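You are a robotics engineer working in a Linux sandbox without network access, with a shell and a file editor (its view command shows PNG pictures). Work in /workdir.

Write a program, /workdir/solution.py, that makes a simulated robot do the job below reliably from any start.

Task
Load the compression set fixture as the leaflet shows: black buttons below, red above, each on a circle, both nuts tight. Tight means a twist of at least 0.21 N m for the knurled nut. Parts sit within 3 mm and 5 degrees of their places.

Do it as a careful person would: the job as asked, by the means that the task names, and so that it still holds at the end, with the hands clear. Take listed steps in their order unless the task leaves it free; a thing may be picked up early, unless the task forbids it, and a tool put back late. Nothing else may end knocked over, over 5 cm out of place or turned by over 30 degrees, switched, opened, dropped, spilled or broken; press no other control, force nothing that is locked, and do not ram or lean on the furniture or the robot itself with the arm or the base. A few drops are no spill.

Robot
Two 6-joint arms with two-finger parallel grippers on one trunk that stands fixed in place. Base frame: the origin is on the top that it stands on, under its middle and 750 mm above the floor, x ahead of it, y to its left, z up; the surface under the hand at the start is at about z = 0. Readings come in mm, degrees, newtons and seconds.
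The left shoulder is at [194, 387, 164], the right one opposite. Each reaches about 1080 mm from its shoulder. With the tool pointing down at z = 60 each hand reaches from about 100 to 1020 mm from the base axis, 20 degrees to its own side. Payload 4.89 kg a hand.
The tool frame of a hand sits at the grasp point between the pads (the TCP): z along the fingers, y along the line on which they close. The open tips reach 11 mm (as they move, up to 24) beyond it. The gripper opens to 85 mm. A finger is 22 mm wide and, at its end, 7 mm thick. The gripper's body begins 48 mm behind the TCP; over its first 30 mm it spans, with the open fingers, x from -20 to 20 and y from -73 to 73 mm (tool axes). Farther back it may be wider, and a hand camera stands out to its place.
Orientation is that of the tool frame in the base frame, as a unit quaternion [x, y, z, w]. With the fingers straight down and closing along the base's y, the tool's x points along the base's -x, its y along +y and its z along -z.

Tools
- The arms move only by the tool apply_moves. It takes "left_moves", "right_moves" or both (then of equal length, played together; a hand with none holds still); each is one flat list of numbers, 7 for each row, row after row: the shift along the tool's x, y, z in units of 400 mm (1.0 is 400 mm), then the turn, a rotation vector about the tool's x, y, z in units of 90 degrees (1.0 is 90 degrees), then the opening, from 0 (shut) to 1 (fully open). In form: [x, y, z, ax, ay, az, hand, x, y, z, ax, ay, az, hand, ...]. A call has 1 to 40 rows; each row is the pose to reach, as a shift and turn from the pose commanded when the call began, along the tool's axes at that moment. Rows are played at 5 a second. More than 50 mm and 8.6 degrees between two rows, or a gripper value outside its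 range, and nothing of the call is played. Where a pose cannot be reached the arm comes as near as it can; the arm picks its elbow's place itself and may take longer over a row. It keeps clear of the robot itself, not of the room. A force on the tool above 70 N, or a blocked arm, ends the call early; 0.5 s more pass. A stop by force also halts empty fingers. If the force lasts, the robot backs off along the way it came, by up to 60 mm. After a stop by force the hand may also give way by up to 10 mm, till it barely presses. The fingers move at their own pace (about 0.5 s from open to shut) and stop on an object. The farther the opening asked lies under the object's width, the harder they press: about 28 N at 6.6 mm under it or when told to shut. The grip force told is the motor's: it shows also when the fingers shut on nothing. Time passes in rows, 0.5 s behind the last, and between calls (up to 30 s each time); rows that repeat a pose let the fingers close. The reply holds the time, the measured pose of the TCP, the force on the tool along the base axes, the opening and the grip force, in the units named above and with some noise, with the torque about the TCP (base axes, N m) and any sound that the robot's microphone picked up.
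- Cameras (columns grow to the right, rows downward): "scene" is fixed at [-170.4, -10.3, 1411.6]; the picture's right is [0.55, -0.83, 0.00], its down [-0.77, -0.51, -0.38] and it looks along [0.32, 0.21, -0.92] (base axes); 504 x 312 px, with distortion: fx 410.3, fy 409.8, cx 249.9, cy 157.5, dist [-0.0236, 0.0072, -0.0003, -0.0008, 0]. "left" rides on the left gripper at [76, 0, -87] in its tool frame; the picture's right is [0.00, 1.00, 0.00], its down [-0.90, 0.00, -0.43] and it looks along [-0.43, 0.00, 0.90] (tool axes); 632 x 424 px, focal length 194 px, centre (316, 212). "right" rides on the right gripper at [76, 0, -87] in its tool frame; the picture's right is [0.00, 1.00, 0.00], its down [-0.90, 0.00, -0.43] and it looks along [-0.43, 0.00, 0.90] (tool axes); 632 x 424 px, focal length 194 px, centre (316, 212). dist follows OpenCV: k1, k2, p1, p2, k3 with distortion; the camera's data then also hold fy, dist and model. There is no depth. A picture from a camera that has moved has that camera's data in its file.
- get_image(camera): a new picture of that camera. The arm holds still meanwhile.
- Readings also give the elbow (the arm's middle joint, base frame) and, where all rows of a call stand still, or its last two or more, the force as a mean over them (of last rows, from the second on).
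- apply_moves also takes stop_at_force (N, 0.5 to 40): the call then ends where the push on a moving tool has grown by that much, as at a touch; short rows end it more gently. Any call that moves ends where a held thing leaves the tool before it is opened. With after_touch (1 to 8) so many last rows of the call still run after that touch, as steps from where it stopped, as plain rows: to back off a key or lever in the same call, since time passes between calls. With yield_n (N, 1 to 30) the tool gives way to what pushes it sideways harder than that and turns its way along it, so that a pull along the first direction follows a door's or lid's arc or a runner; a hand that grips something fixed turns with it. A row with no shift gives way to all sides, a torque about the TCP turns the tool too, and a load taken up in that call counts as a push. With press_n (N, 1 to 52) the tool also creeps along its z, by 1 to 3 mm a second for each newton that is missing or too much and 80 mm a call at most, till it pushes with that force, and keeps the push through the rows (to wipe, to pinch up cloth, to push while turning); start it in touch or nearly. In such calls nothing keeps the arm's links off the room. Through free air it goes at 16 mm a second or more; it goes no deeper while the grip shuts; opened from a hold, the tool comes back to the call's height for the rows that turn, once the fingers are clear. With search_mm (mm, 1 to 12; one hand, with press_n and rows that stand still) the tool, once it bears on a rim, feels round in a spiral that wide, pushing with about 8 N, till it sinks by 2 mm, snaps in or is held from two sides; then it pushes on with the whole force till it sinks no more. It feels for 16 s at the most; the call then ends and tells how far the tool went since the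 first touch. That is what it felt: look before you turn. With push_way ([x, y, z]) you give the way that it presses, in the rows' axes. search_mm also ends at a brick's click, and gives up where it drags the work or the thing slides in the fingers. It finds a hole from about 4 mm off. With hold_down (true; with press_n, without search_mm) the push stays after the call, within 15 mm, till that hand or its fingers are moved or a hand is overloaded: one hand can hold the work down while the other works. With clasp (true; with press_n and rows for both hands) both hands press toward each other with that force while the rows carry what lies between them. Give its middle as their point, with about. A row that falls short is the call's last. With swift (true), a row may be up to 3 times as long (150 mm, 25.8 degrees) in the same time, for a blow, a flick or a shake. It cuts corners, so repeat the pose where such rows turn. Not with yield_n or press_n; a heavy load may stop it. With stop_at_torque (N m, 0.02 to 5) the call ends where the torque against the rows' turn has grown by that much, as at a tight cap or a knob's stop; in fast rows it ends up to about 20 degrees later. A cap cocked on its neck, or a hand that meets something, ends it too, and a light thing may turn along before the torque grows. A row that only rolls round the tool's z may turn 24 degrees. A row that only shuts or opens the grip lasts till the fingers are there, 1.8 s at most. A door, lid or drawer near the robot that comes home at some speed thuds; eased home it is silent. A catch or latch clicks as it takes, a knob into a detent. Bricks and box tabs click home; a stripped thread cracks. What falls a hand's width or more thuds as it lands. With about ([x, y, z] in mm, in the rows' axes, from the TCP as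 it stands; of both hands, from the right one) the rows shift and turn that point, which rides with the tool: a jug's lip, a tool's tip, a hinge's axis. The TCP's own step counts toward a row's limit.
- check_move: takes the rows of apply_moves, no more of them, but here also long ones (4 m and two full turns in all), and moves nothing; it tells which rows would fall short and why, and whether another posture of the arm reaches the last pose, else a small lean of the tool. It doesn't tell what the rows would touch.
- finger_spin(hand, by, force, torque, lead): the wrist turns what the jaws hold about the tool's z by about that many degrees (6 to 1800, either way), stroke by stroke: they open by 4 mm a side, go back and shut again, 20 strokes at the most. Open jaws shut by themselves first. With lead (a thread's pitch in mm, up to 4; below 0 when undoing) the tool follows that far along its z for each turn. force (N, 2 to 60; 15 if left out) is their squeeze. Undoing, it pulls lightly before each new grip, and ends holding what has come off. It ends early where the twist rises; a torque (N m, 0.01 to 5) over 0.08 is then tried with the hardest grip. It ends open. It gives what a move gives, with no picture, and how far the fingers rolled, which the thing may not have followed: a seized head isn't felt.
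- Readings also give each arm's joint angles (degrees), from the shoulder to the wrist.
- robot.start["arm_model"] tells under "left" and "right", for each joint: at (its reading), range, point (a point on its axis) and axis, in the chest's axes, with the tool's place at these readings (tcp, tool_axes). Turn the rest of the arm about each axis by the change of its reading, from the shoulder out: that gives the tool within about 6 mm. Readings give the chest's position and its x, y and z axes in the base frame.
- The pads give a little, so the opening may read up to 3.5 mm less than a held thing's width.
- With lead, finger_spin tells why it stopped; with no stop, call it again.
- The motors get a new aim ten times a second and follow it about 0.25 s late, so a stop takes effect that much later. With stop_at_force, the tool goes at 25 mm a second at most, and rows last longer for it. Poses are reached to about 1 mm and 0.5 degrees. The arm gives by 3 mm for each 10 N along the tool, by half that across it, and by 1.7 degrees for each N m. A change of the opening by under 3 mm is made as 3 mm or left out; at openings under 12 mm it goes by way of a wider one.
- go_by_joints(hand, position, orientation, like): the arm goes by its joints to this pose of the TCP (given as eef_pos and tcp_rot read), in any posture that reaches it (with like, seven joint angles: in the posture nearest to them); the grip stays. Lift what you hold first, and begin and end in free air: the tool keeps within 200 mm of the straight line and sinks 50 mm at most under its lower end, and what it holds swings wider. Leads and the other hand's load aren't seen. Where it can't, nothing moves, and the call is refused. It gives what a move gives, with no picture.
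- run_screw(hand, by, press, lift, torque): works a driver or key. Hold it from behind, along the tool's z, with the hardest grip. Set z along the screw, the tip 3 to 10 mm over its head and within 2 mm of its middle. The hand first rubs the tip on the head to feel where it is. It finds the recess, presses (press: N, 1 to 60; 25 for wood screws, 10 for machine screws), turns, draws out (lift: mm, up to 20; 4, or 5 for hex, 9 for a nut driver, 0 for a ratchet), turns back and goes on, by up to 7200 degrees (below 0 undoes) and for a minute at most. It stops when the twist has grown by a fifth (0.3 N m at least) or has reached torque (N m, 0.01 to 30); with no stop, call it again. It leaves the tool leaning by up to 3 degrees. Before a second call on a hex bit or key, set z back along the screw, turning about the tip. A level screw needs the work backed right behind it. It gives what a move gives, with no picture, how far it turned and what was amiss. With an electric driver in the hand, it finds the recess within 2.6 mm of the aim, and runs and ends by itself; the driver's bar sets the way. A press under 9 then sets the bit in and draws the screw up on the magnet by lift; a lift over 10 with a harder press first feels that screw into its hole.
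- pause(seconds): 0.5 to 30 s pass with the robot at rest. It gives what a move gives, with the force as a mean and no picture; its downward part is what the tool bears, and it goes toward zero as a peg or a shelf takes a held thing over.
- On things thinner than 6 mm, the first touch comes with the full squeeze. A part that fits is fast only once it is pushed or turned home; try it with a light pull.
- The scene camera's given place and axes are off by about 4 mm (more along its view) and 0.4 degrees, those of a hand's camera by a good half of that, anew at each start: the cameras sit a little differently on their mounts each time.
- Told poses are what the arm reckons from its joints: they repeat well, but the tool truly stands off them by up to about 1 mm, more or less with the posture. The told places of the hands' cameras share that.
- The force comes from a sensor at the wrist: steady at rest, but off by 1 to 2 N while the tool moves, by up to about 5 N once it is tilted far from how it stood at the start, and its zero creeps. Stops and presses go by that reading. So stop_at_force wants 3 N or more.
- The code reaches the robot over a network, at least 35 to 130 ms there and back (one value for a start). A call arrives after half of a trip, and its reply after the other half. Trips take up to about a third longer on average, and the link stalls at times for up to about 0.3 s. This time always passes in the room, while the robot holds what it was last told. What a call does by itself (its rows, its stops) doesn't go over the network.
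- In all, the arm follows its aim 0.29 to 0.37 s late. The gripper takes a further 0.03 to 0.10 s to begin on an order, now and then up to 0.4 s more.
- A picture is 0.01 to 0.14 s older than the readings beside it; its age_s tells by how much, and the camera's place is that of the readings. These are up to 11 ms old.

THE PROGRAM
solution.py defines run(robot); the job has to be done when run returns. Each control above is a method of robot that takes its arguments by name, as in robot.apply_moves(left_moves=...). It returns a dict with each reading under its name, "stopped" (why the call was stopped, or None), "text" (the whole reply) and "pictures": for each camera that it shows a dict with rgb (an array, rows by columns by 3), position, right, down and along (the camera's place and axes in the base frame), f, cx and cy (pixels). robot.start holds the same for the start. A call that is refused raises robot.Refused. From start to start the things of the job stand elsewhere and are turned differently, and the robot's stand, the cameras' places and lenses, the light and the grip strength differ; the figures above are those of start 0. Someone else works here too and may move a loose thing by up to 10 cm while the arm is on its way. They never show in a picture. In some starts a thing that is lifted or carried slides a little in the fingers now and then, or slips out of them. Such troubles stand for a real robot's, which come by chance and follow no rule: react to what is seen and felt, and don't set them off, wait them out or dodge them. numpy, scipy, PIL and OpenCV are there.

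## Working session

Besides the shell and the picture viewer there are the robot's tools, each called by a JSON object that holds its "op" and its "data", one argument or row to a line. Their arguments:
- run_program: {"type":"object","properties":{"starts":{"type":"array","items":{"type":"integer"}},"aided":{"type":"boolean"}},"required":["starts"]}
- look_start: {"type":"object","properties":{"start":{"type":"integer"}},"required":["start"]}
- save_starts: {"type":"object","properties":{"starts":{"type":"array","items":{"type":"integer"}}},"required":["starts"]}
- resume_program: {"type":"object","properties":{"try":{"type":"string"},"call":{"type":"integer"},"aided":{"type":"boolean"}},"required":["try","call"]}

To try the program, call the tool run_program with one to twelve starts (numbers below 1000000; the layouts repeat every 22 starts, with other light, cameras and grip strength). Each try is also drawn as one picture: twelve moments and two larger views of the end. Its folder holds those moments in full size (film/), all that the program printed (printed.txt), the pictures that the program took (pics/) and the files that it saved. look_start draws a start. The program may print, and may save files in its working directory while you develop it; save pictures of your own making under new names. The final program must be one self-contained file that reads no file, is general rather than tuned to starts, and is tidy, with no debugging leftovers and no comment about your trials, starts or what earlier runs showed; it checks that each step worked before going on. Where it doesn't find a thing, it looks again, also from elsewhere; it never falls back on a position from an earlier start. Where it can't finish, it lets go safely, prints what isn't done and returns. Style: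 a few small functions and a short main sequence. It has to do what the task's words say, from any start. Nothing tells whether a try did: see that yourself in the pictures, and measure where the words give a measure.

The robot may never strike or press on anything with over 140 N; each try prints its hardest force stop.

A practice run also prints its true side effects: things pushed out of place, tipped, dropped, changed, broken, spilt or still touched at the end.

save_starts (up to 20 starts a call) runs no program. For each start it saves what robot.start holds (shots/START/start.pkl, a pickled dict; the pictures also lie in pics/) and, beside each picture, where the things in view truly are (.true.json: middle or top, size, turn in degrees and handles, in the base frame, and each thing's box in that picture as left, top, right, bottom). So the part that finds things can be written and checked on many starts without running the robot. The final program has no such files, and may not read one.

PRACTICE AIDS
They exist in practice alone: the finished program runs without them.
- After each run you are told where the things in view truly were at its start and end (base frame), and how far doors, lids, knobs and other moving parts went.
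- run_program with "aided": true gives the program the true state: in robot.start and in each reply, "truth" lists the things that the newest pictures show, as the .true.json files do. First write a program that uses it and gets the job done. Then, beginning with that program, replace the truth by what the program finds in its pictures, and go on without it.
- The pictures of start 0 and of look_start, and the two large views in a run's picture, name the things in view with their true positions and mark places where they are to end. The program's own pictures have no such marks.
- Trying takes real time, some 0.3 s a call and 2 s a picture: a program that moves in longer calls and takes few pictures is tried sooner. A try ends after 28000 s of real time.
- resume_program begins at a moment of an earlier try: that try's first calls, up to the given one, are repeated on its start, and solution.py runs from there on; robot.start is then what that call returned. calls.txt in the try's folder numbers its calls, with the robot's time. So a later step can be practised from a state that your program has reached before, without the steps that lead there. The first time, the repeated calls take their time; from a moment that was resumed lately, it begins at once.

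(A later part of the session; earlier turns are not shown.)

```bash
cd /workdir && cp final_v2.py solution.py && md5sum solution.py final_v2.py && ls && wc -l solution.py
```

```text
7a9a93ddffb7c91970432bf59b6028e8  solution.py
7a9a93ddffb7c91970432bf59b6028e8  final_v2.py
a.txt
b.txt
build.sh
core.py
ds.py
ed.py
exp_a.py
exp_b.py
exp_c.py
exp_d.py
exp_e.py
exp_f.py
exp_g.py
exp_h.py
exp_head.py
exp_head2.py
exp_nut.py
exp_probe.py
final_v1.py
final_v2.py
fits.pkl
lay.py
lg.py
lib0.py
m1.py
mont.py
pics
places.pkl
plates.pkl
rp.py
runs
shots
side.py
side2.py
side3.py
sm.py
solution.py
src
src_old1
src_old2
src_old3
src_old4
src_old5
src_old6
src_old7
src_old8
src_old9
start0
t1.py
t10.py
t11.py
t12.py
t12.txt
t13.py
t14.py
t15.py
t16.py
t17.py
t18.py
t19.py
t2.py
t20.py
t21.py
t22.py
t23.py
t24.py
t25.py
t26.py
t27.py
t28.py
t29.py
t3.py
t30.py
t31.py
t32.py
t33.py
t34.py
t35.py
t36.py
t37.py
t38.py
t39.py
t4.py
t40.py
t5.py
t6.py
t7.py
t8.py
t9.py
tn.py
tr.py
tw.py
v
xb.sh
xh.sh
1447 solution.py
```

```bash
cd /workdir && diff -r src src_old9; cat build.sh xh.sh; cat src_old9/d_job.py
```

```text
diff -r src/d_job.py src_old9/d_job.py
667,668c667
< # Twists in N m; what counts as tight leaves a margin for the sensor's noise.
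< TOUCHING, SNUG, TIGHT, FIRM = 0.13, 0.18, 0.25, 0.28
---
> SNUG, TIGHT, FIRM = 0.18, 0.25, 0.28  # twists in N m; what counts as tight leaves a margin for the sensor's noise
721c720
< def run_down(place, nut, gap_left=0.25):
---
> def run_down(place, nut, gap_left):
735,739c734,735
< def nip_up(place, nut, limit=FIRM, ease=0):
<     """Turns a nut on by a little in the hardest grip, step by step; gives the highest twist that it bore.
< 
<     Where the twist passes the limit, the turning ends and the nut is eased back by the given angle.
<     """
---
> def nip_up(place, nut):
>     """Turns a nut on by a little in the hardest grip, step by step; gives the highest twist that it bore."""
747c743
<         if highest > limit or highest < SNUG and turned > 30:
---
>         if highest > FIRM or highest < SNUG and turned > 30:
749,750d744
<     if ease and highest > limit:
<         arm.play(screwing(arm.pose, nut.foot, -ease)[1:], rest=0)
755,760d748
< def bring_to_platen(place, nut, ease=0):
<     """Turns a nut on till it is felt to touch the platen."""
<     if not any(persist(place, nip_up, nut, TOUCHING, ease) > TOUCHING for _ in range(10)):
<         raise Trouble("a nut does not come down on the platen")
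< 
< 
764c752
<     Neither is loaded before the other is down, as buttons creep out from under a slanting platen.
---
>     They are levelled first and then worked by turns, as buttons creep out from under a slanting platen.
767,774c755,756
<     for nut in nuts:
<         persist(place, run_down, nut)
<     return nip_both(place, nuts)
< 
< 
< def nip_both(place, nuts):
<     bring_to_platen(place, nuts[0], ease=12)
<     bring_to_platen(place, nuts[1])
---
>     for nut, gap_left in zip(nuts, (0.16, 0.1)):
>         persist(place, run_down, nut, gap_left)
776c758
<     for _ in range(16):
---
>     for _ in range(20):
#!/bin/sh
# ./build.sh dev  -> with logging harness;  ./build.sh -> final
cd /workdir; cat src/a_vision.py src/b_motion.py src/c_arm.py src/d_job.py > core.py
cp core.py solution.py; [ "$1" = dev ] && cat src/z_dev.py >> solution.py
python3 -c "import solution" && wc -l solution.py
#!/bin/sh
cd /workdir; (cat core.py exp_head2.py exp_h.py; echo "SCHEME, ORDER = $1, $2"; cat src/z_dev.py) > solution.py; python3 -c "import solution"


# ---------------------------------------------------------------- the workplace

# The leaflet's order: each part's kind, its place along the base and the height of its underside.
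STACK = ([("ring", at, 17.0) for at in STUDS] + [("black", at, 17.0) for at in CIRCLES] + [("platen", 0.0, 29.5)]
         + [("ring", at, 37.5) for at in STUDS] + [("red", at, 37.5) for at in CIRCLES] + [("platen", 0.0, 50.0)]
         + [("nut", at, 66.0) for at in STUDS])
PARK = {"left": (-351, 669, 430, 165, 0, 0), "right": (437, -286, 400, 0, 0, 0)}
LOOKOUTS = {"left": [(390, 450, 220, 0), (380, 620, 220, 0), (170, 660, 220, 60)],
            "right": [(530, 80, 330, 0), (350, 20, 220, 0), (190, 60, 220, 0), (200, 240, 220, 0), (370, 290, 220, 0)]}
LOOKOUT_CHANGES = [(0, 0, 0, 0), (30, 50, -50, 50), (30, -50, -50, -50)]
LOOK_DISTANCE = 80.0


class Workplace:
    """The two arms and all that is known to stand on the table."""

    def __init__(self, robot):
        self.arms = [Arm(robot, hand) for hand in ARM_FOOT]
        self.parts, self.loaded, self.base, self.bumps = [], [], None, 0
        self.doubtful = []  # sightings of the base far from its known place
        self.least_match = 0.9  # how well an outline has to match a part on its edge
        self.tries = Counter()  # how often each arm and lean was tried for the step in hand
        # Till the survey has found the leaflets, the hands keep off the whole back of the table.
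        self.furniture = [Thing("leaflet", np.array([440.0, y, 0])) for y in (-400, 0, 400, 800)]
        self.clutter = np.full(TABLE.shape[:2], 99.0)

    def other(self, arm):
        return self.arms[arm is self.arms[0]]

    def working_arm(self):
        return min(self.arms, key=lambda arm: arm.parked)

    def seat(self, step):
        kind, along, height = step
        return Thing(kind, self.base.foot + along * direction(self.base.yaw) + height * UP, self.base.yaw)

    def fixture(self):
        steps = [("base", 0, 0)] + [("stud", at, 0) for at in STUDS] + self.loaded
        return [self.seat(step) for step in steps] if self.base else []

    def deck(self):
        """The fixture's uppermost plate."""
        return [thing for thing in self.fixture() if thing.kind in LENGTH][-1]

    def obstacles(self):
        return self.parts + self.furniture + self.fixture()

    def loose(self, kind):
        return [part for part in self.parts if part.kind == kind]

    def note(self, seen):
        """Puts parts just seen in the place of what was thought to be there."""
        self.parts = seen + [old for old in self.parts if all(flat(old.foot - new.foot) > 16 for new in seen)]

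    def missing(self):
        return [step for step in STACK if step not in self.loaded]

    def lacks(self, kind):
        return len(self.loose(kind)) < sum(step[0] == kind for step in self.missing())

    def distance(self, points, things):
        cells = np.moveaxis(points[..., :2] - TABLE[0, 0, :2], -1, 0) / TABLE_STEP
        clutter = outside(ndimage.map_coordinates(self.clutter, cells, order=1, cval=99) - 2, points[..., 2] - 28)
        return np.min([clutter] + [distance_to(thing, points) for thing in things], 0)

    def room(self, arm, poses, spheres, things):
        """For each pose, the least gap between arm and things, the hand's gap to the robot, and the slack in reach."""
        links, _, roll, slack = posture(arm.hand, poses)
        hand = carried(poses, spheres)
        both = np.concatenate([links, hand], 1)
        gap = np.min(self.distance(both[..., :3], things) - both[..., 3], 1)
        trunk = np.min(distance_to_trunk(hand[..., :3]) - hand[..., 3], 1)
        upper_arm = np.linalg.norm(hand[:, :, None, :3] - links[:, None, :7, :3], axis=3).min(2) - hand[..., 3] - 82
        return gap, np.minimum(trunk, upper_arm.min(1)), np.where(abs(roll) < 168, slack, -1)


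def routes(place, arm, goal):
    """Free ways to the goal pose, best first."""
    start, things, found = arm.pose, place.obstacles(), []
    hub = ARM_FOOT[arm.hand] + {"left": [270, 10, 0], "right": [240, 540, 0]}[arm.hand]
    for height in (125, 220, 340):
        first, last = raised(arm.hand, start, height), raised(arm.hand, goal, height)
        turned_first, turned_last = np.r_[first[:3], goal[3:]], np.r_[last[:3], start[3:]]
        via = np.r_[hub[:2], height]
        for middle in ([], [turned_first], [turned_last], [np.r_[via, start[3:]], np.r_[via, goal[3:]]]):
            stops = [start, first, *middle, last, goal]
            legs = [arc(arm.hand, a, b) for a, b in zip(stops, stops[1:]) if np.abs(a - b).max() > 3]
            path = np.vstack(legs + [goal])
            gap, trunk, slack = place.room(arm, np.vstack([path, (path[1:] + path[:-1]) / 2]), arm.spheres(), things)
            wound = np.abs([unwound(arm.hand, pose) - pose for pose in path[::3]]).max() > 90
            if min(gap.min(), trunk.min(), slack.min()) > 0 and not wound:
                found.append((len(path) + 30 * np.exp(-gap.min() / 8) + 90 * np.exp(-trunk.min() / 15), path))
    return [path for _, path in sorted(found, key=lambda route: route[0])]


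def way(place, arm, goal, onward=()):
    """The best path to the goal from which the arm can also go onward, if there is one."""
    return next((path for path in routes(place, arm, goal)[:3] if arm.can_follow(path, onward)), None)


def follow(place, arm, path):
    """Takes the arm along the path; where it meets something, it backs off."""
    arm.parked, behind = False, np.vstack([arm.pose, arm.pose, path[:-2]])
    if arm.play(path):
        place.bumps += 1
        arm.go(behind[np.linalg.norm(path - arm.pose, axis=1).argmin()])
    if np.linalg.norm(arm.pose[:3] - path[-1, :3]) > 8:
        raise Trouble("the arm was stopped on its way")


def travel(place, arm, goal):
    """Takes the arm to the goal, and tells whether there was a way."""
    path = way(place, arm, goal)
    if path is not None:
        follow(place, arm, path)
    return path is not None


def park(place, arm):
    """Takes the arm out of the other one's way, and tells whether it could."""
    arm.parked = arm.parked or travel(place, arm, np.array(PARK[arm.hand], float))
    return arm.parked


# ---------------------------------------------------------------- finding things

def views_from(place, arm, lookouts, pitch=0):
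    """Pictures from those of the lookouts (x, y, z and yaw) that the arm reaches."""
    for lookout in lookouts:
        if park(place, place.other(arm)) and travel(place, arm, unwound(arm.hand, np.r_[lookout, pitch, 0])):
            yield arm.look()


def views_of_table(place, change):
    for arm in sorted(place.arms, key=lambda arm: arm.parked):
        arm.opening = FULLY_OPEN
        yield from views_from(place, arm, np.add(LOOKOUTS[arm.hand], change))


def views_of(place, arm, spot):
    """Pictures of a spot: from where the hand is, then from other sides."""
    yield arm.look()
    yaws = arm.pose[3] + np.array([90, -90, 0, 180, 45, -45])
    yield from views_from(place, arm, np.c_[spot * [1, 1, 0] + 45 * direction(yaws) + 120 * UP, yaws])


def survey(place):
    """Finds the base, the parts and whatever else stands on the table."""
    views = []
    for change in LOOKOUT_CHANGES:
        views += views_of_table(place, change)
        plates = merge([plate for view in views for plate in find_plates(view)], 25)
        bases = [Thing("base", plate.foot * [1, 1, 0], plate.yaw) for plate in plates if plate.kind == "base"]
        place.parts = [Thing("platen", np.r_[plate.foot[:2], HEIGHT["rest"]], plate.yaw)
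                       for plate in plates if plate.kind == "platen"]
        if bases and not place.lacks("platen"):
            break
    if not bases:
        raise Trouble("the fixture's base was not found")
    place.base = bases[0]
    if direction(place.base.yaw) @ from_nearer_foot(place.base) > 0:
        place.base.yaw += 180  # the stud by the robot comes last, as an arm's shoulder may not pass over its nut
    place.furniture = find_leaflets(views) + [Thing("rest", part.foot * [1, 1, 0], part.yaw) for part in place.parts]
    rounds = merge([part for view in views for part in find_rounds(view)], 16)
    place.parts += [part for part in rounds if is_loose(place, part)]
    place.clutter = find_clutter(views, place.parts)


def calibrate(place, arm):
    """Finds the camera's true mount by looking at the base, or else at a platen, from all round."""
    for plate in [place.base] + place.loose("platen"):
        heading = posture(arm.hand, np.r_[plate.top, 0, 0, 0][None])[1][0]
        turns = ((0, 200), (-135, 125), (-45, 125), (45, 125), (135, 125), (135, 200))
        views = list(views_from(place, arm, [np.r_[plate.foot[:2], z, heading + roll] for roll, z in turns]))
        result = len(views) > 2 and adjust_camera(views, plate)
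        if result:
            arm.mount = result[0]
            place.base = result[1] if plate is place.base else place.base
            return


def is_loose(place, part):
    """Whether a round part could stand as it was seen, on the table or on a plate, and is not yet loaded."""
    others = [thing for thing in place.obstacles() if thing.kind in LENGTH or thing.kind == "leaflet"] + place.fixture()
    borne = part.foot[2] == 0 or any(distance_to(thing, part.foot - UP) < 0 for thing in others)
    return borne and all(distance_to(thing, part.foot + 9 * UP) > 8 for thing in others)


def find_on_edge(place, view, kind, seen):
    """Parts of the kind that stand on their edges on the table, away from the parts that were seen lying flat."""
    things = seen + place.furniture + place.fixture()
    spots = [spot for spot in blobs(view, kind, WIDTH[kind] / 2) if flat(spot - view.eye) < view.eye[2]
             and min(place.distance(spot[None], things)[0], distance_to_trunk(spot)) > 5]
    return [part for part in (fit_on_edge(view, kind, spot) for spot in spots) if part.score > place.least_match]


def notice(place, view):
    """Brings the loose parts up to date with a picture; gives those that it shows."""
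    plates = [place.deck()] + place.loose("platen")
    levels = {0.0} | {round(plate.top[2], 1) for plate in plates if view.shows(plate.top)}
    seen = [part for z in levels for part in find_rounds(view, z) if is_loose(place, part)]
    seen += [plate for plate in find_plates(view, 15.0)
             if plate.kind == "platen" and flat(plate.foot - place.base.foot) > 50]
    seen = merge([part for part in seen if flat(part.foot - view.eye) < max(view.eye[2], 185)], 16)
    place.note(seen)
    lacking = filter(place.lacks, view.likeness)
    fallen = merge([part for kind in lacking for part in find_on_edge(place, view, kind, seen)], 16)
    place.note(fallen)
    return seen + fallen


def search(place, kind):
    """Looks round the hand, then over the whole table, till no part of the kind is lacking."""
    arm = place.working_arm()
    nearby = views_of(place, arm, arm.pose[:3])
    for view in chain(nearby, *(views_of_table(place, change) for change in LOOKOUT_CHANGES)):
        notice(place, view)
        if not place.lacks(kind):
            return
    place.least_match = 0.75  # the part may lean on something


def base_sightings(place, view):
    """Places of the base, by the circles or the two rings on the fixture's uppermost plate."""
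    z, yaw = place.deck().top[2], place.base.yaw
    fits = [fit_circles(view, np.r_[plate.foot[:2], z], turn(plate.yaw * UP))
            for plate in find_plates(view, z) if abs(plate.top[2] - z) < 2.5]
    slips = place.base.foot + np.outer(CIRCLES[::2], direction(yaw))  # where a ring or nut passes for the third circle
    marks = [(middle, axes[:, 0]) for middle, axes, support in fits if support > 0.7 and flat(middle - slips).min() > 6]
    rings = [part.foot for part in find_rounds(view, z)
             if part.kind == "ring" and all(flat(part.foot - loose.foot) > 28 for loose in place.loose("ring"))]
    marks += [((a + b) / 2, a - b) for a, b in combinations(rings, 2) if abs(flat(a - b) - 2 * STUDS[1]) < 2.5]
    return [Thing("base", middle * [1, 1, 0], yaw + wrap(bearing(along) - yaw, 180)) for middle, along in marks]


def see_fixture(place, view):
    """Brings the base's place up to date, if the picture shows it; it takes two pictures to show it elsewhere."""
    sightings = base_sightings(place, view)
    for known, seen in product([place.base] + place.doubtful, sightings):
        if flat(seen.foot - known.foot) < 10:
            place.base, place.doubtful = seen, []
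            return True
    place.doubtful = sightings or place.doubtful
< truncated lines 306-526 >
...m.go(shifted(pose, -6 * UP), step=1.5, stop_at_force=5):
            raise Trouble(f"a {arm.held.kind} found nothing to rest on")
        if arm.pose[2] < pose[2] + 1.5:
            return
    if arm.pose[2] > pose[2] + SLIDE + 3:
        raise Trouble(f"a {arm.held.kind} does not go down")


def set_down(arm, pose):
    arm.go(shifted(pose, (SLIDE + 10) * UP))
    lower(arm, pose)


def thread_on(arm, seat, pose):
    """Feels the held ring or platen on to the studs and lowers it."""
    if not any(sunk > 3.5 for sunk in pecks(arm, shifted(pose, (HEIGHT["stud"] - seat.foot[2]) * UP))):
        raise Trouble(f"a {seat.kind} does not go on its stud")
    lower(arm, np.r_[arm.pose[:2], pose[2:]])


def stroke_angle(place, arm, nut, pose):
    """How far the hand can turn the nut in one stroke from the pose."""
    _, planned = best_stroke(stances(place, arm, nut, lean_of(pose)), pose)
    for angle in STROKES[STROKES <= planned][::-1]:
        path = screwing(pose, nut.foot, angle)
        if all(map(arm.can_follow, with_margin([*path, backed_off(path[-1], LOOK_DISTANCE)]))):
            return int(angle)
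    place.tries[arm, lean_of(pose)] += 5
    raise Trouble("there is no room to turn a nut")


def start_nut(place, arm, seat, pose):
    """Turns the held nut on its stud under light pressure, till it holds against a pull."""
    angle = stroke_angle(place, arm, seat, pose)
    for _ in pecks(arm, shifted(pose, (HEIGHT["stud"] - seat.foot[2]) * UP)):
        arm.play(screwing(arm.pose, arm.foot_of_held(), angle), press_n=4, push_way=(-UP @ arm.axes).tolist())
        if arm.go(shifted(arm.pose, 8 * UP), step=1, stop_at_force=9) and arm.pose[2] > pose[2] - 4:
            return
    raise Trouble("a nut does not take its thread")


def withdraw(arm):
    arm.release()
    arm.go(backed_off(arm.pose, np.clip(170 - arm.pose[2], 0, LOOK_DISTANCE)))


def hover_at_seat(place, arm, step, lean):
    seat = place.seat(step)
    poses = [pose_for(arm, seat, pose) for _, pose in seat_stances(place, arm, seat, lean)]
    pose = hover(place, arm, poses, rise_over(seat))
    if pose is None:
        place.tries[arm, lean] += 5
        raise Trouble(f"the seat of a {seat.kind} cannot be reached")
    return pose


def inspect(place, arm, steps):
    """Looks at the fixture anew; those of the steps' buttons that it does not see on their circles are missing."""
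    buttons, fixture_seen = dict.fromkeys(steps), False
    for view in views_of(place, arm, place.deck().top):
        fixture_seen = see_fixture(place, view) or fixture_seen
        buttons = {step: fit_round(view, step[0], place.seat(step).foot) or seen for step, seen in buttons.items()}
        if fixture_seen and all(buttons.values()):
            break
    for step, seen in buttons.items():
        if not seen or flat(seen.foot - place.seat(step).foot) > 2:
            place.loaded.remove(step)
            raise Trouble(f"a {step[0]} button is off its circle")


def deliver(place, step, arm, lean):
    """Puts the held part on its seat, as the fixture now stands, and checks that it sits there."""
    kind = step[0]
    hover_at_seat(place, arm, step, lean)
    for view in islice(views_of(place, arm, place.deck().top), 3 if kind == "platen" else 7):
        if see_fixture(place, view):
            break
    pose, seat = hover_at_seat(place, arm, step, lean), place.seat(step)
    if kind in BUTTONS:
        set_down(arm, pose)
    elif kind == "nut":
        start_nut(place, arm, seat, pose)
    else:
        see_held_platen(arm)
        thread_on(arm, seat, pose_for(arm, seat, pose))
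    withdraw(arm)
    place.loaded.append(step)
    inspect(place, arm, [step for step in place.loaded if step[0] == kind and kind in BUTTONS])


def free_spots(place, kind):
    """Places on the table, between the arms, with room for a part and the fingers; score is that room."""
    cells = TABLE[::5, ::5].reshape(-1, 3)
    cells = cells[(flat(cells - ARM_FOOT["left"]) > 275) & (flat(cells - ARM_FOOT["right"]) < 880)
                  & (abs(cells[:, 0] - 290) < 140) & (cells[:, 1] > -40)]
    half = (LENGTH.get(kind, WIDTH[kind]) - WIDTH[kind] / 2) / 2
    for yaw in range(0, 180, 15) if kind == "platen" else [0]:
        spine = np.linspace(-half, half, 9)[:, None, None] * direction(yaw)
        rooms = place.distance(cells + spine + UP, place.obstacles()).min(0) - WIDTH[kind] / 2
        yield from (Thing(kind, cell, yaw, room) for cell, room in zip(cells, rooms) if room > 12)


def spots_for_held(place, arm):
    spots = free_spots(place, arm.held.kind)
    return sorted(spots, key=lambda spot: flat(spot.foot - arm.pose[:3]) / 20 - min(spot.score, 45))[:80]


def set_aside(place, arm):
    """Puts the held part where the other arm reaches it too, or else back where it was."""
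    part, lean = arm.held, lean_of(arm.pose)
    tips_clear = part.kind != "platen" or arm.held_foot[2] > fingertip(arm.gap)
    shared = (spot for spot in spots_for_held(place, arm)
              if tips_clear and stances(place, place.other(arm), spot, NO_LEAN) and stances(place, arm, spot, lean))
    for spot in chain(islice(shared, 8), [part]):
        poses = [pose_for(arm, spot, pose) for _, pose in stances(place, arm, spot, lean)[:3]]
        pose = hover(place, arm, poses, rise=SLIDE + 10)
        if pose is not None:
            see_held_platen(arm)
            set_down(arm, pose_for(arm, spot, pose))
            withdraw(arm)
            place.parts.append(spot)
            return
    raise Trouble(f"there is no free spot for a {part.kind}")


def tip_over(arm, part):
    """Tips a round part by a quarter turn towards its yaw; gives it as it lies then."""
    tipped, (before, after) = replace(part, tilt=part.tilt - ON_EDGE), TIPPING_LEANS
    pose, swung = grasp_pose(part, part.yaw, before), np.r_[0, 0, 0, part.yaw, after]
    arm.go(backed_off(arm.pose, 26), rest=0)
    reach_down(arm, pose)
    arm.grip(part)
    middle = arm.held_foot + part.height / 2 * UP @ arm.axes
    swung[:3] = part.foot + tipped.height / 2 * UP - tool_axes(swung) @ middle
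    arm.go(shifted(pose, 25 * UP), rest=0)
    arm.go(shifted(swung, 20 * UP))
    arm.go(shifted(swung, -4 * UP), step=2, stop_at_force=5)
    arm.release()
    return tipped


def tipping_spots(place, arm, leans):
    """The held part at free spots, each with a yaw at which the hand has room in all of the leans."""
    for spot in spots_for_held(place, arm)[::4]:
        costs = [{round(pose[3]): cost for cost, pose in stances(place, arm, spot, lean)} for lean in leans]
        for yaw in sorted(set.intersection(*map(set, costs)), key=lambda yaw: sum(cost[yaw] for cost in costs))[:2]:
            yield replace(arm.held, foot=spot.foot, yaw=yaw)


def turn_up(place, arm, lean):
    """Takes the held part, which had fallen over, to a free spot and tips it there till it is upright."""
    leans = (lean, *TIPPING_LEANS)
    for part in tipping_spots(place, arm, leans):
        poses = [grasp_pose(part, part.yaw, lean) for lean in leans]
        pose = hover(place, arm, [pose_for(arm, part, poses[0])], rise=SLIDE + 10)
        if pose is not None and all(map(arm.can_follow, with_margin(poses))):
            set_down(arm, pose)
            arm.release()
            while part.tilt != UPRIGHT:
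                part = tip_over(arm, part)
            place.parts.append(part)
            return


def regroup(place):
    """After a step that failed: lifts the hand clear, empties it and takes a fresh look."""
    arm = place.working_arm()
    if arm.held and not arm.go(shifted(arm.pose, max(125 - arm.pose[2], 0) * UP), step=5, stop_at_force=25):
        set_aside(place, arm)
    else:
        withdraw(arm)
    notice(place, arm.look())


def persist(place, work, *arguments):
    """Does a piece of work, beginning it anew after a mishap or to change the grip."""
    place.tries.clear()
    for tries_left in reversed(range(8)):
        try:
            return work(place, *arguments)
        except Trouble as trouble:
            if not tries_left or place.bumps > 1:
                raise
            print(f"Beginning a step anew, as {trouble}.")
        try:
            regroup(place)
        except Trouble:
            regroup(place)


def load_next(place):
    step = place.missing()[0]
    arm, lean = fetch(place, step)
    if arm.held.tilt != UPRIGHT:
        turn_up(place, arm, lean)
        raise Trouble(f"a {step[0]} had fallen over")
    deliver(place, step, arm, lean)


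# ---------------------------------------------------------------- tightening

SNUG, TIGHT, FIRM = 0.18, 0.25, 0.28  # twists in N m; what counts as tight leaves a margin for the sensor's noise


def hover_at_nut(place, nut):
    """Brings a hand before a nut on its stud; gives the arm, its pose for a grip and how far it may turn."""
    plans = [(ways, arm) for arm in place.arms for lean in LEANS if (ways := seat_stances(place, arm, nut, lean))]
    for ways, arm in sorted(plans, key=lambda plan: plan[0][0][0]):
        arm.opening = WIDTH["nut"] + JAW_PLAY
        pose = hover(place, arm, [pose for _, pose in ways[:8]])
        if pose is not None:
            place.tries[arm, lean_of(pose)] += 1
            nut.foot = (fit_round(arm.look(), "nut", nut.foot) or nut).foot
            pose = grasp_pose(nut, pose[3], lean_of(pose), tips=3)
            return arm, pose, stroke_angle(place, arm, nut, shifted(pose, (place.deck().top[2] - nut.foot[2] - 2) * UP))
    raise Trouble("a nut cannot be reached")


def feel(arm, pose):
    """The height at which the shut fingertips meet something, at about the pose."""
    opening, arm.opening = arm.opening, 0
    arm.go(shifted(pose, 14 * UP))
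    touched = [arm.go(shifted(pose, -6 * UP), step=step, stop_at_force=5) for step in (2.5, 1)]
    height = tip_corner(arm.pose)[2]
    arm.go(shifted(pose, 20 * UP))
    arm.set_jaws(opening)
    if not touched[-1]:
        raise Trouble("the fingers found nothing to touch")
    return height


def feel_platen(place, arm, nut, pose):
    """Feels the upper platen's height beside a nut, with the hand turned as for the pose, and comes back."""
    middle = place.deck().top
    spots = [Thing("nut", middle + share * (nut.foot - middle) * [1, 1, 0], nut.yaw) for share in (0.5, 0.35, 0)]
    touches = [on_tips(spot.foot, free) for spot in spots for _, free in stances(place, arm, spot, lean_of(pose))]
    touch = hover(place, arm, sorted(touches, key=lambda touch: abs(touch[3] - pose[3]) // 10)[:8])
    if touch is not None:
        height = feel(arm, touch)
        if hover(place, arm, [pose]) is not None:
            return height
    place.tries[arm, lean_of(pose)] += 5
    raise Trouble("the upper platen cannot be reached")


def turn_nut(arm, nut, pose, by, stroke):
    reach_down(arm, pose)
    for angle in np.diff(np.r_[0:by:stroke, by]):
        path = screwing(pose, nut.foot, angle)
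        arm.stroke(path)
        pose[2] = path[-1, 2]
    arm.go(backed_off(pose, 35))


def run_down(place, nut, gap_left):
    """Turns a nut down till the fingertips feel that it stands gap_left above the platen."""
    arm, pose, stroke = hover_at_nut(place, nut)
    platen, seated = feel_platen(place, arm, nut, pose), place.deck().top[2]
    for _ in range(9):
        gap = feel(arm, on_tips(np.r_[nut.foot[:2], seated + HEIGHT["nut"]], pose)) - HEIGHT["nut"] - platen
        nut.foot[2] = seated + gap
        if gap < gap_left + 0.08:
            return withdraw(arm)
        by = (0.75 * (gap - gap_left) + 0.05) / PITCH * 360
        turn_nut(arm, nut, grasp_pose(nut, pose[3], lean_of(pose), tips=5), by, stroke)
    raise Trouble("a nut does not run down its thread")


def nip_up(place, nut):
    """Turns a nut on by a little in the hardest grip, step by step; gives the highest twist that it bore."""
    arm, pose, _ = hover_at_nut(place, nut)
    reach_down(arm, pose)
    at_rest, highest, arm.opening = arm.twist_about(nut.foot), 0, 0
    arm.play(pose[None], rest=0)
    for turned in range(4, STROKES[0], 4):
        arm.play(screwing(arm.pose, nut.foot, 4)[1:], rest=0)
        highest = max(highest, arm.twist_about(nut.foot) - at_rest)
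        if highest > FIRM or highest < SNUG and turned > 30:
            break
    withdraw(arm)
    return highest


def tighten(place):
    """Makes both nuts tight and gives the twists that they bore.

    They are levelled first and then worked by turns, as buttons creep out from under a slanting platen.
    """
    nuts = [place.seat(step) for step in STACK[:-3:-1]]
    for nut, gap_left in zip(nuts, (0.16, 0.1)):
        persist(place, run_down, nut, gap_left)
    twist = others_twist = 0
    for _ in range(20):
        previous, twist = twist, persist(place, nip_up, nuts[0])
        if min(previous, twist) > TIGHT:
            return previous, twist
        if twist > min(others_twist - 0.1, TIGHT):  # else this nut lags, and has to catch up first
            nuts, others_twist = nuts[::-1], twist
    raise Trouble("the nuts do not come tight")


def views_from_side(place):
    """Pictures that look in between the fixture's plates."""
    yaws = place.base.yaw + np.array([90, -90, 65, -65, 115, -115, 50, -50])
    for arm in sorted(place.arms, key=lambda arm: arm.parked):
        arm.opening = FULLY_OPEN
        yield from views_from(place, arm, np.c_[place.base.foot - 65 * direction(yaws) + 100 * UP, yaws], pitch=-48)


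def check_buttons(place):
    """Checks, to about a millimetre more than is allowed, that no button has crept away while the nuts were turned."""
    inspect(place, place.working_arm(), [])
    buttons = [thing for thing in place.fixture() if thing.kind in BUTTONS]
    looks = ([creep(view, button) for button in buttons] for view in islice(views_from_side(place), 3))
    kept = any(flat(shifts - np.median(shifts, 0)).max() < 4 for shifts in looks)
    park(place, place.working_arm())
    if not kept:
        raise Trouble("the buttons are not all seen on their circles")


# ---------------------------------------------------------------- the job

def stand_back(place):
    """Sets down whatever is still held and takes the hands away."""
    arm = place.working_arm()
    if arm.held:
        arm.go(np.r_[arm.pose[:2], 15, arm.pose[3:]], step=3, stop_at_force=6)
    withdraw(arm)
    if not park(place, arm):
        travel(place, arm, shifted(arm.pose, [40, 0, 100]))


def run(robot):
    place = Workplace(robot)
    try:
        survey(place)
        for arm in reversed(place.arms):
            calibrate(place, arm)
        while place.missing():
            persist(place, load_next)
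        twists = tighten(place)
        check_buttons(place)
        print(f"The fixture is loaded, and its nuts bore {twists[0]:.2f} and {twists[1]:.2f} N m.")
    except Trouble as trouble:
        print(f"Not finished: {trouble}. Parts not loaded: {', '.join(step[0] for step in place.missing()) or 'none'}.")
    with suppress(Trouble):
        stand_back(place)
```

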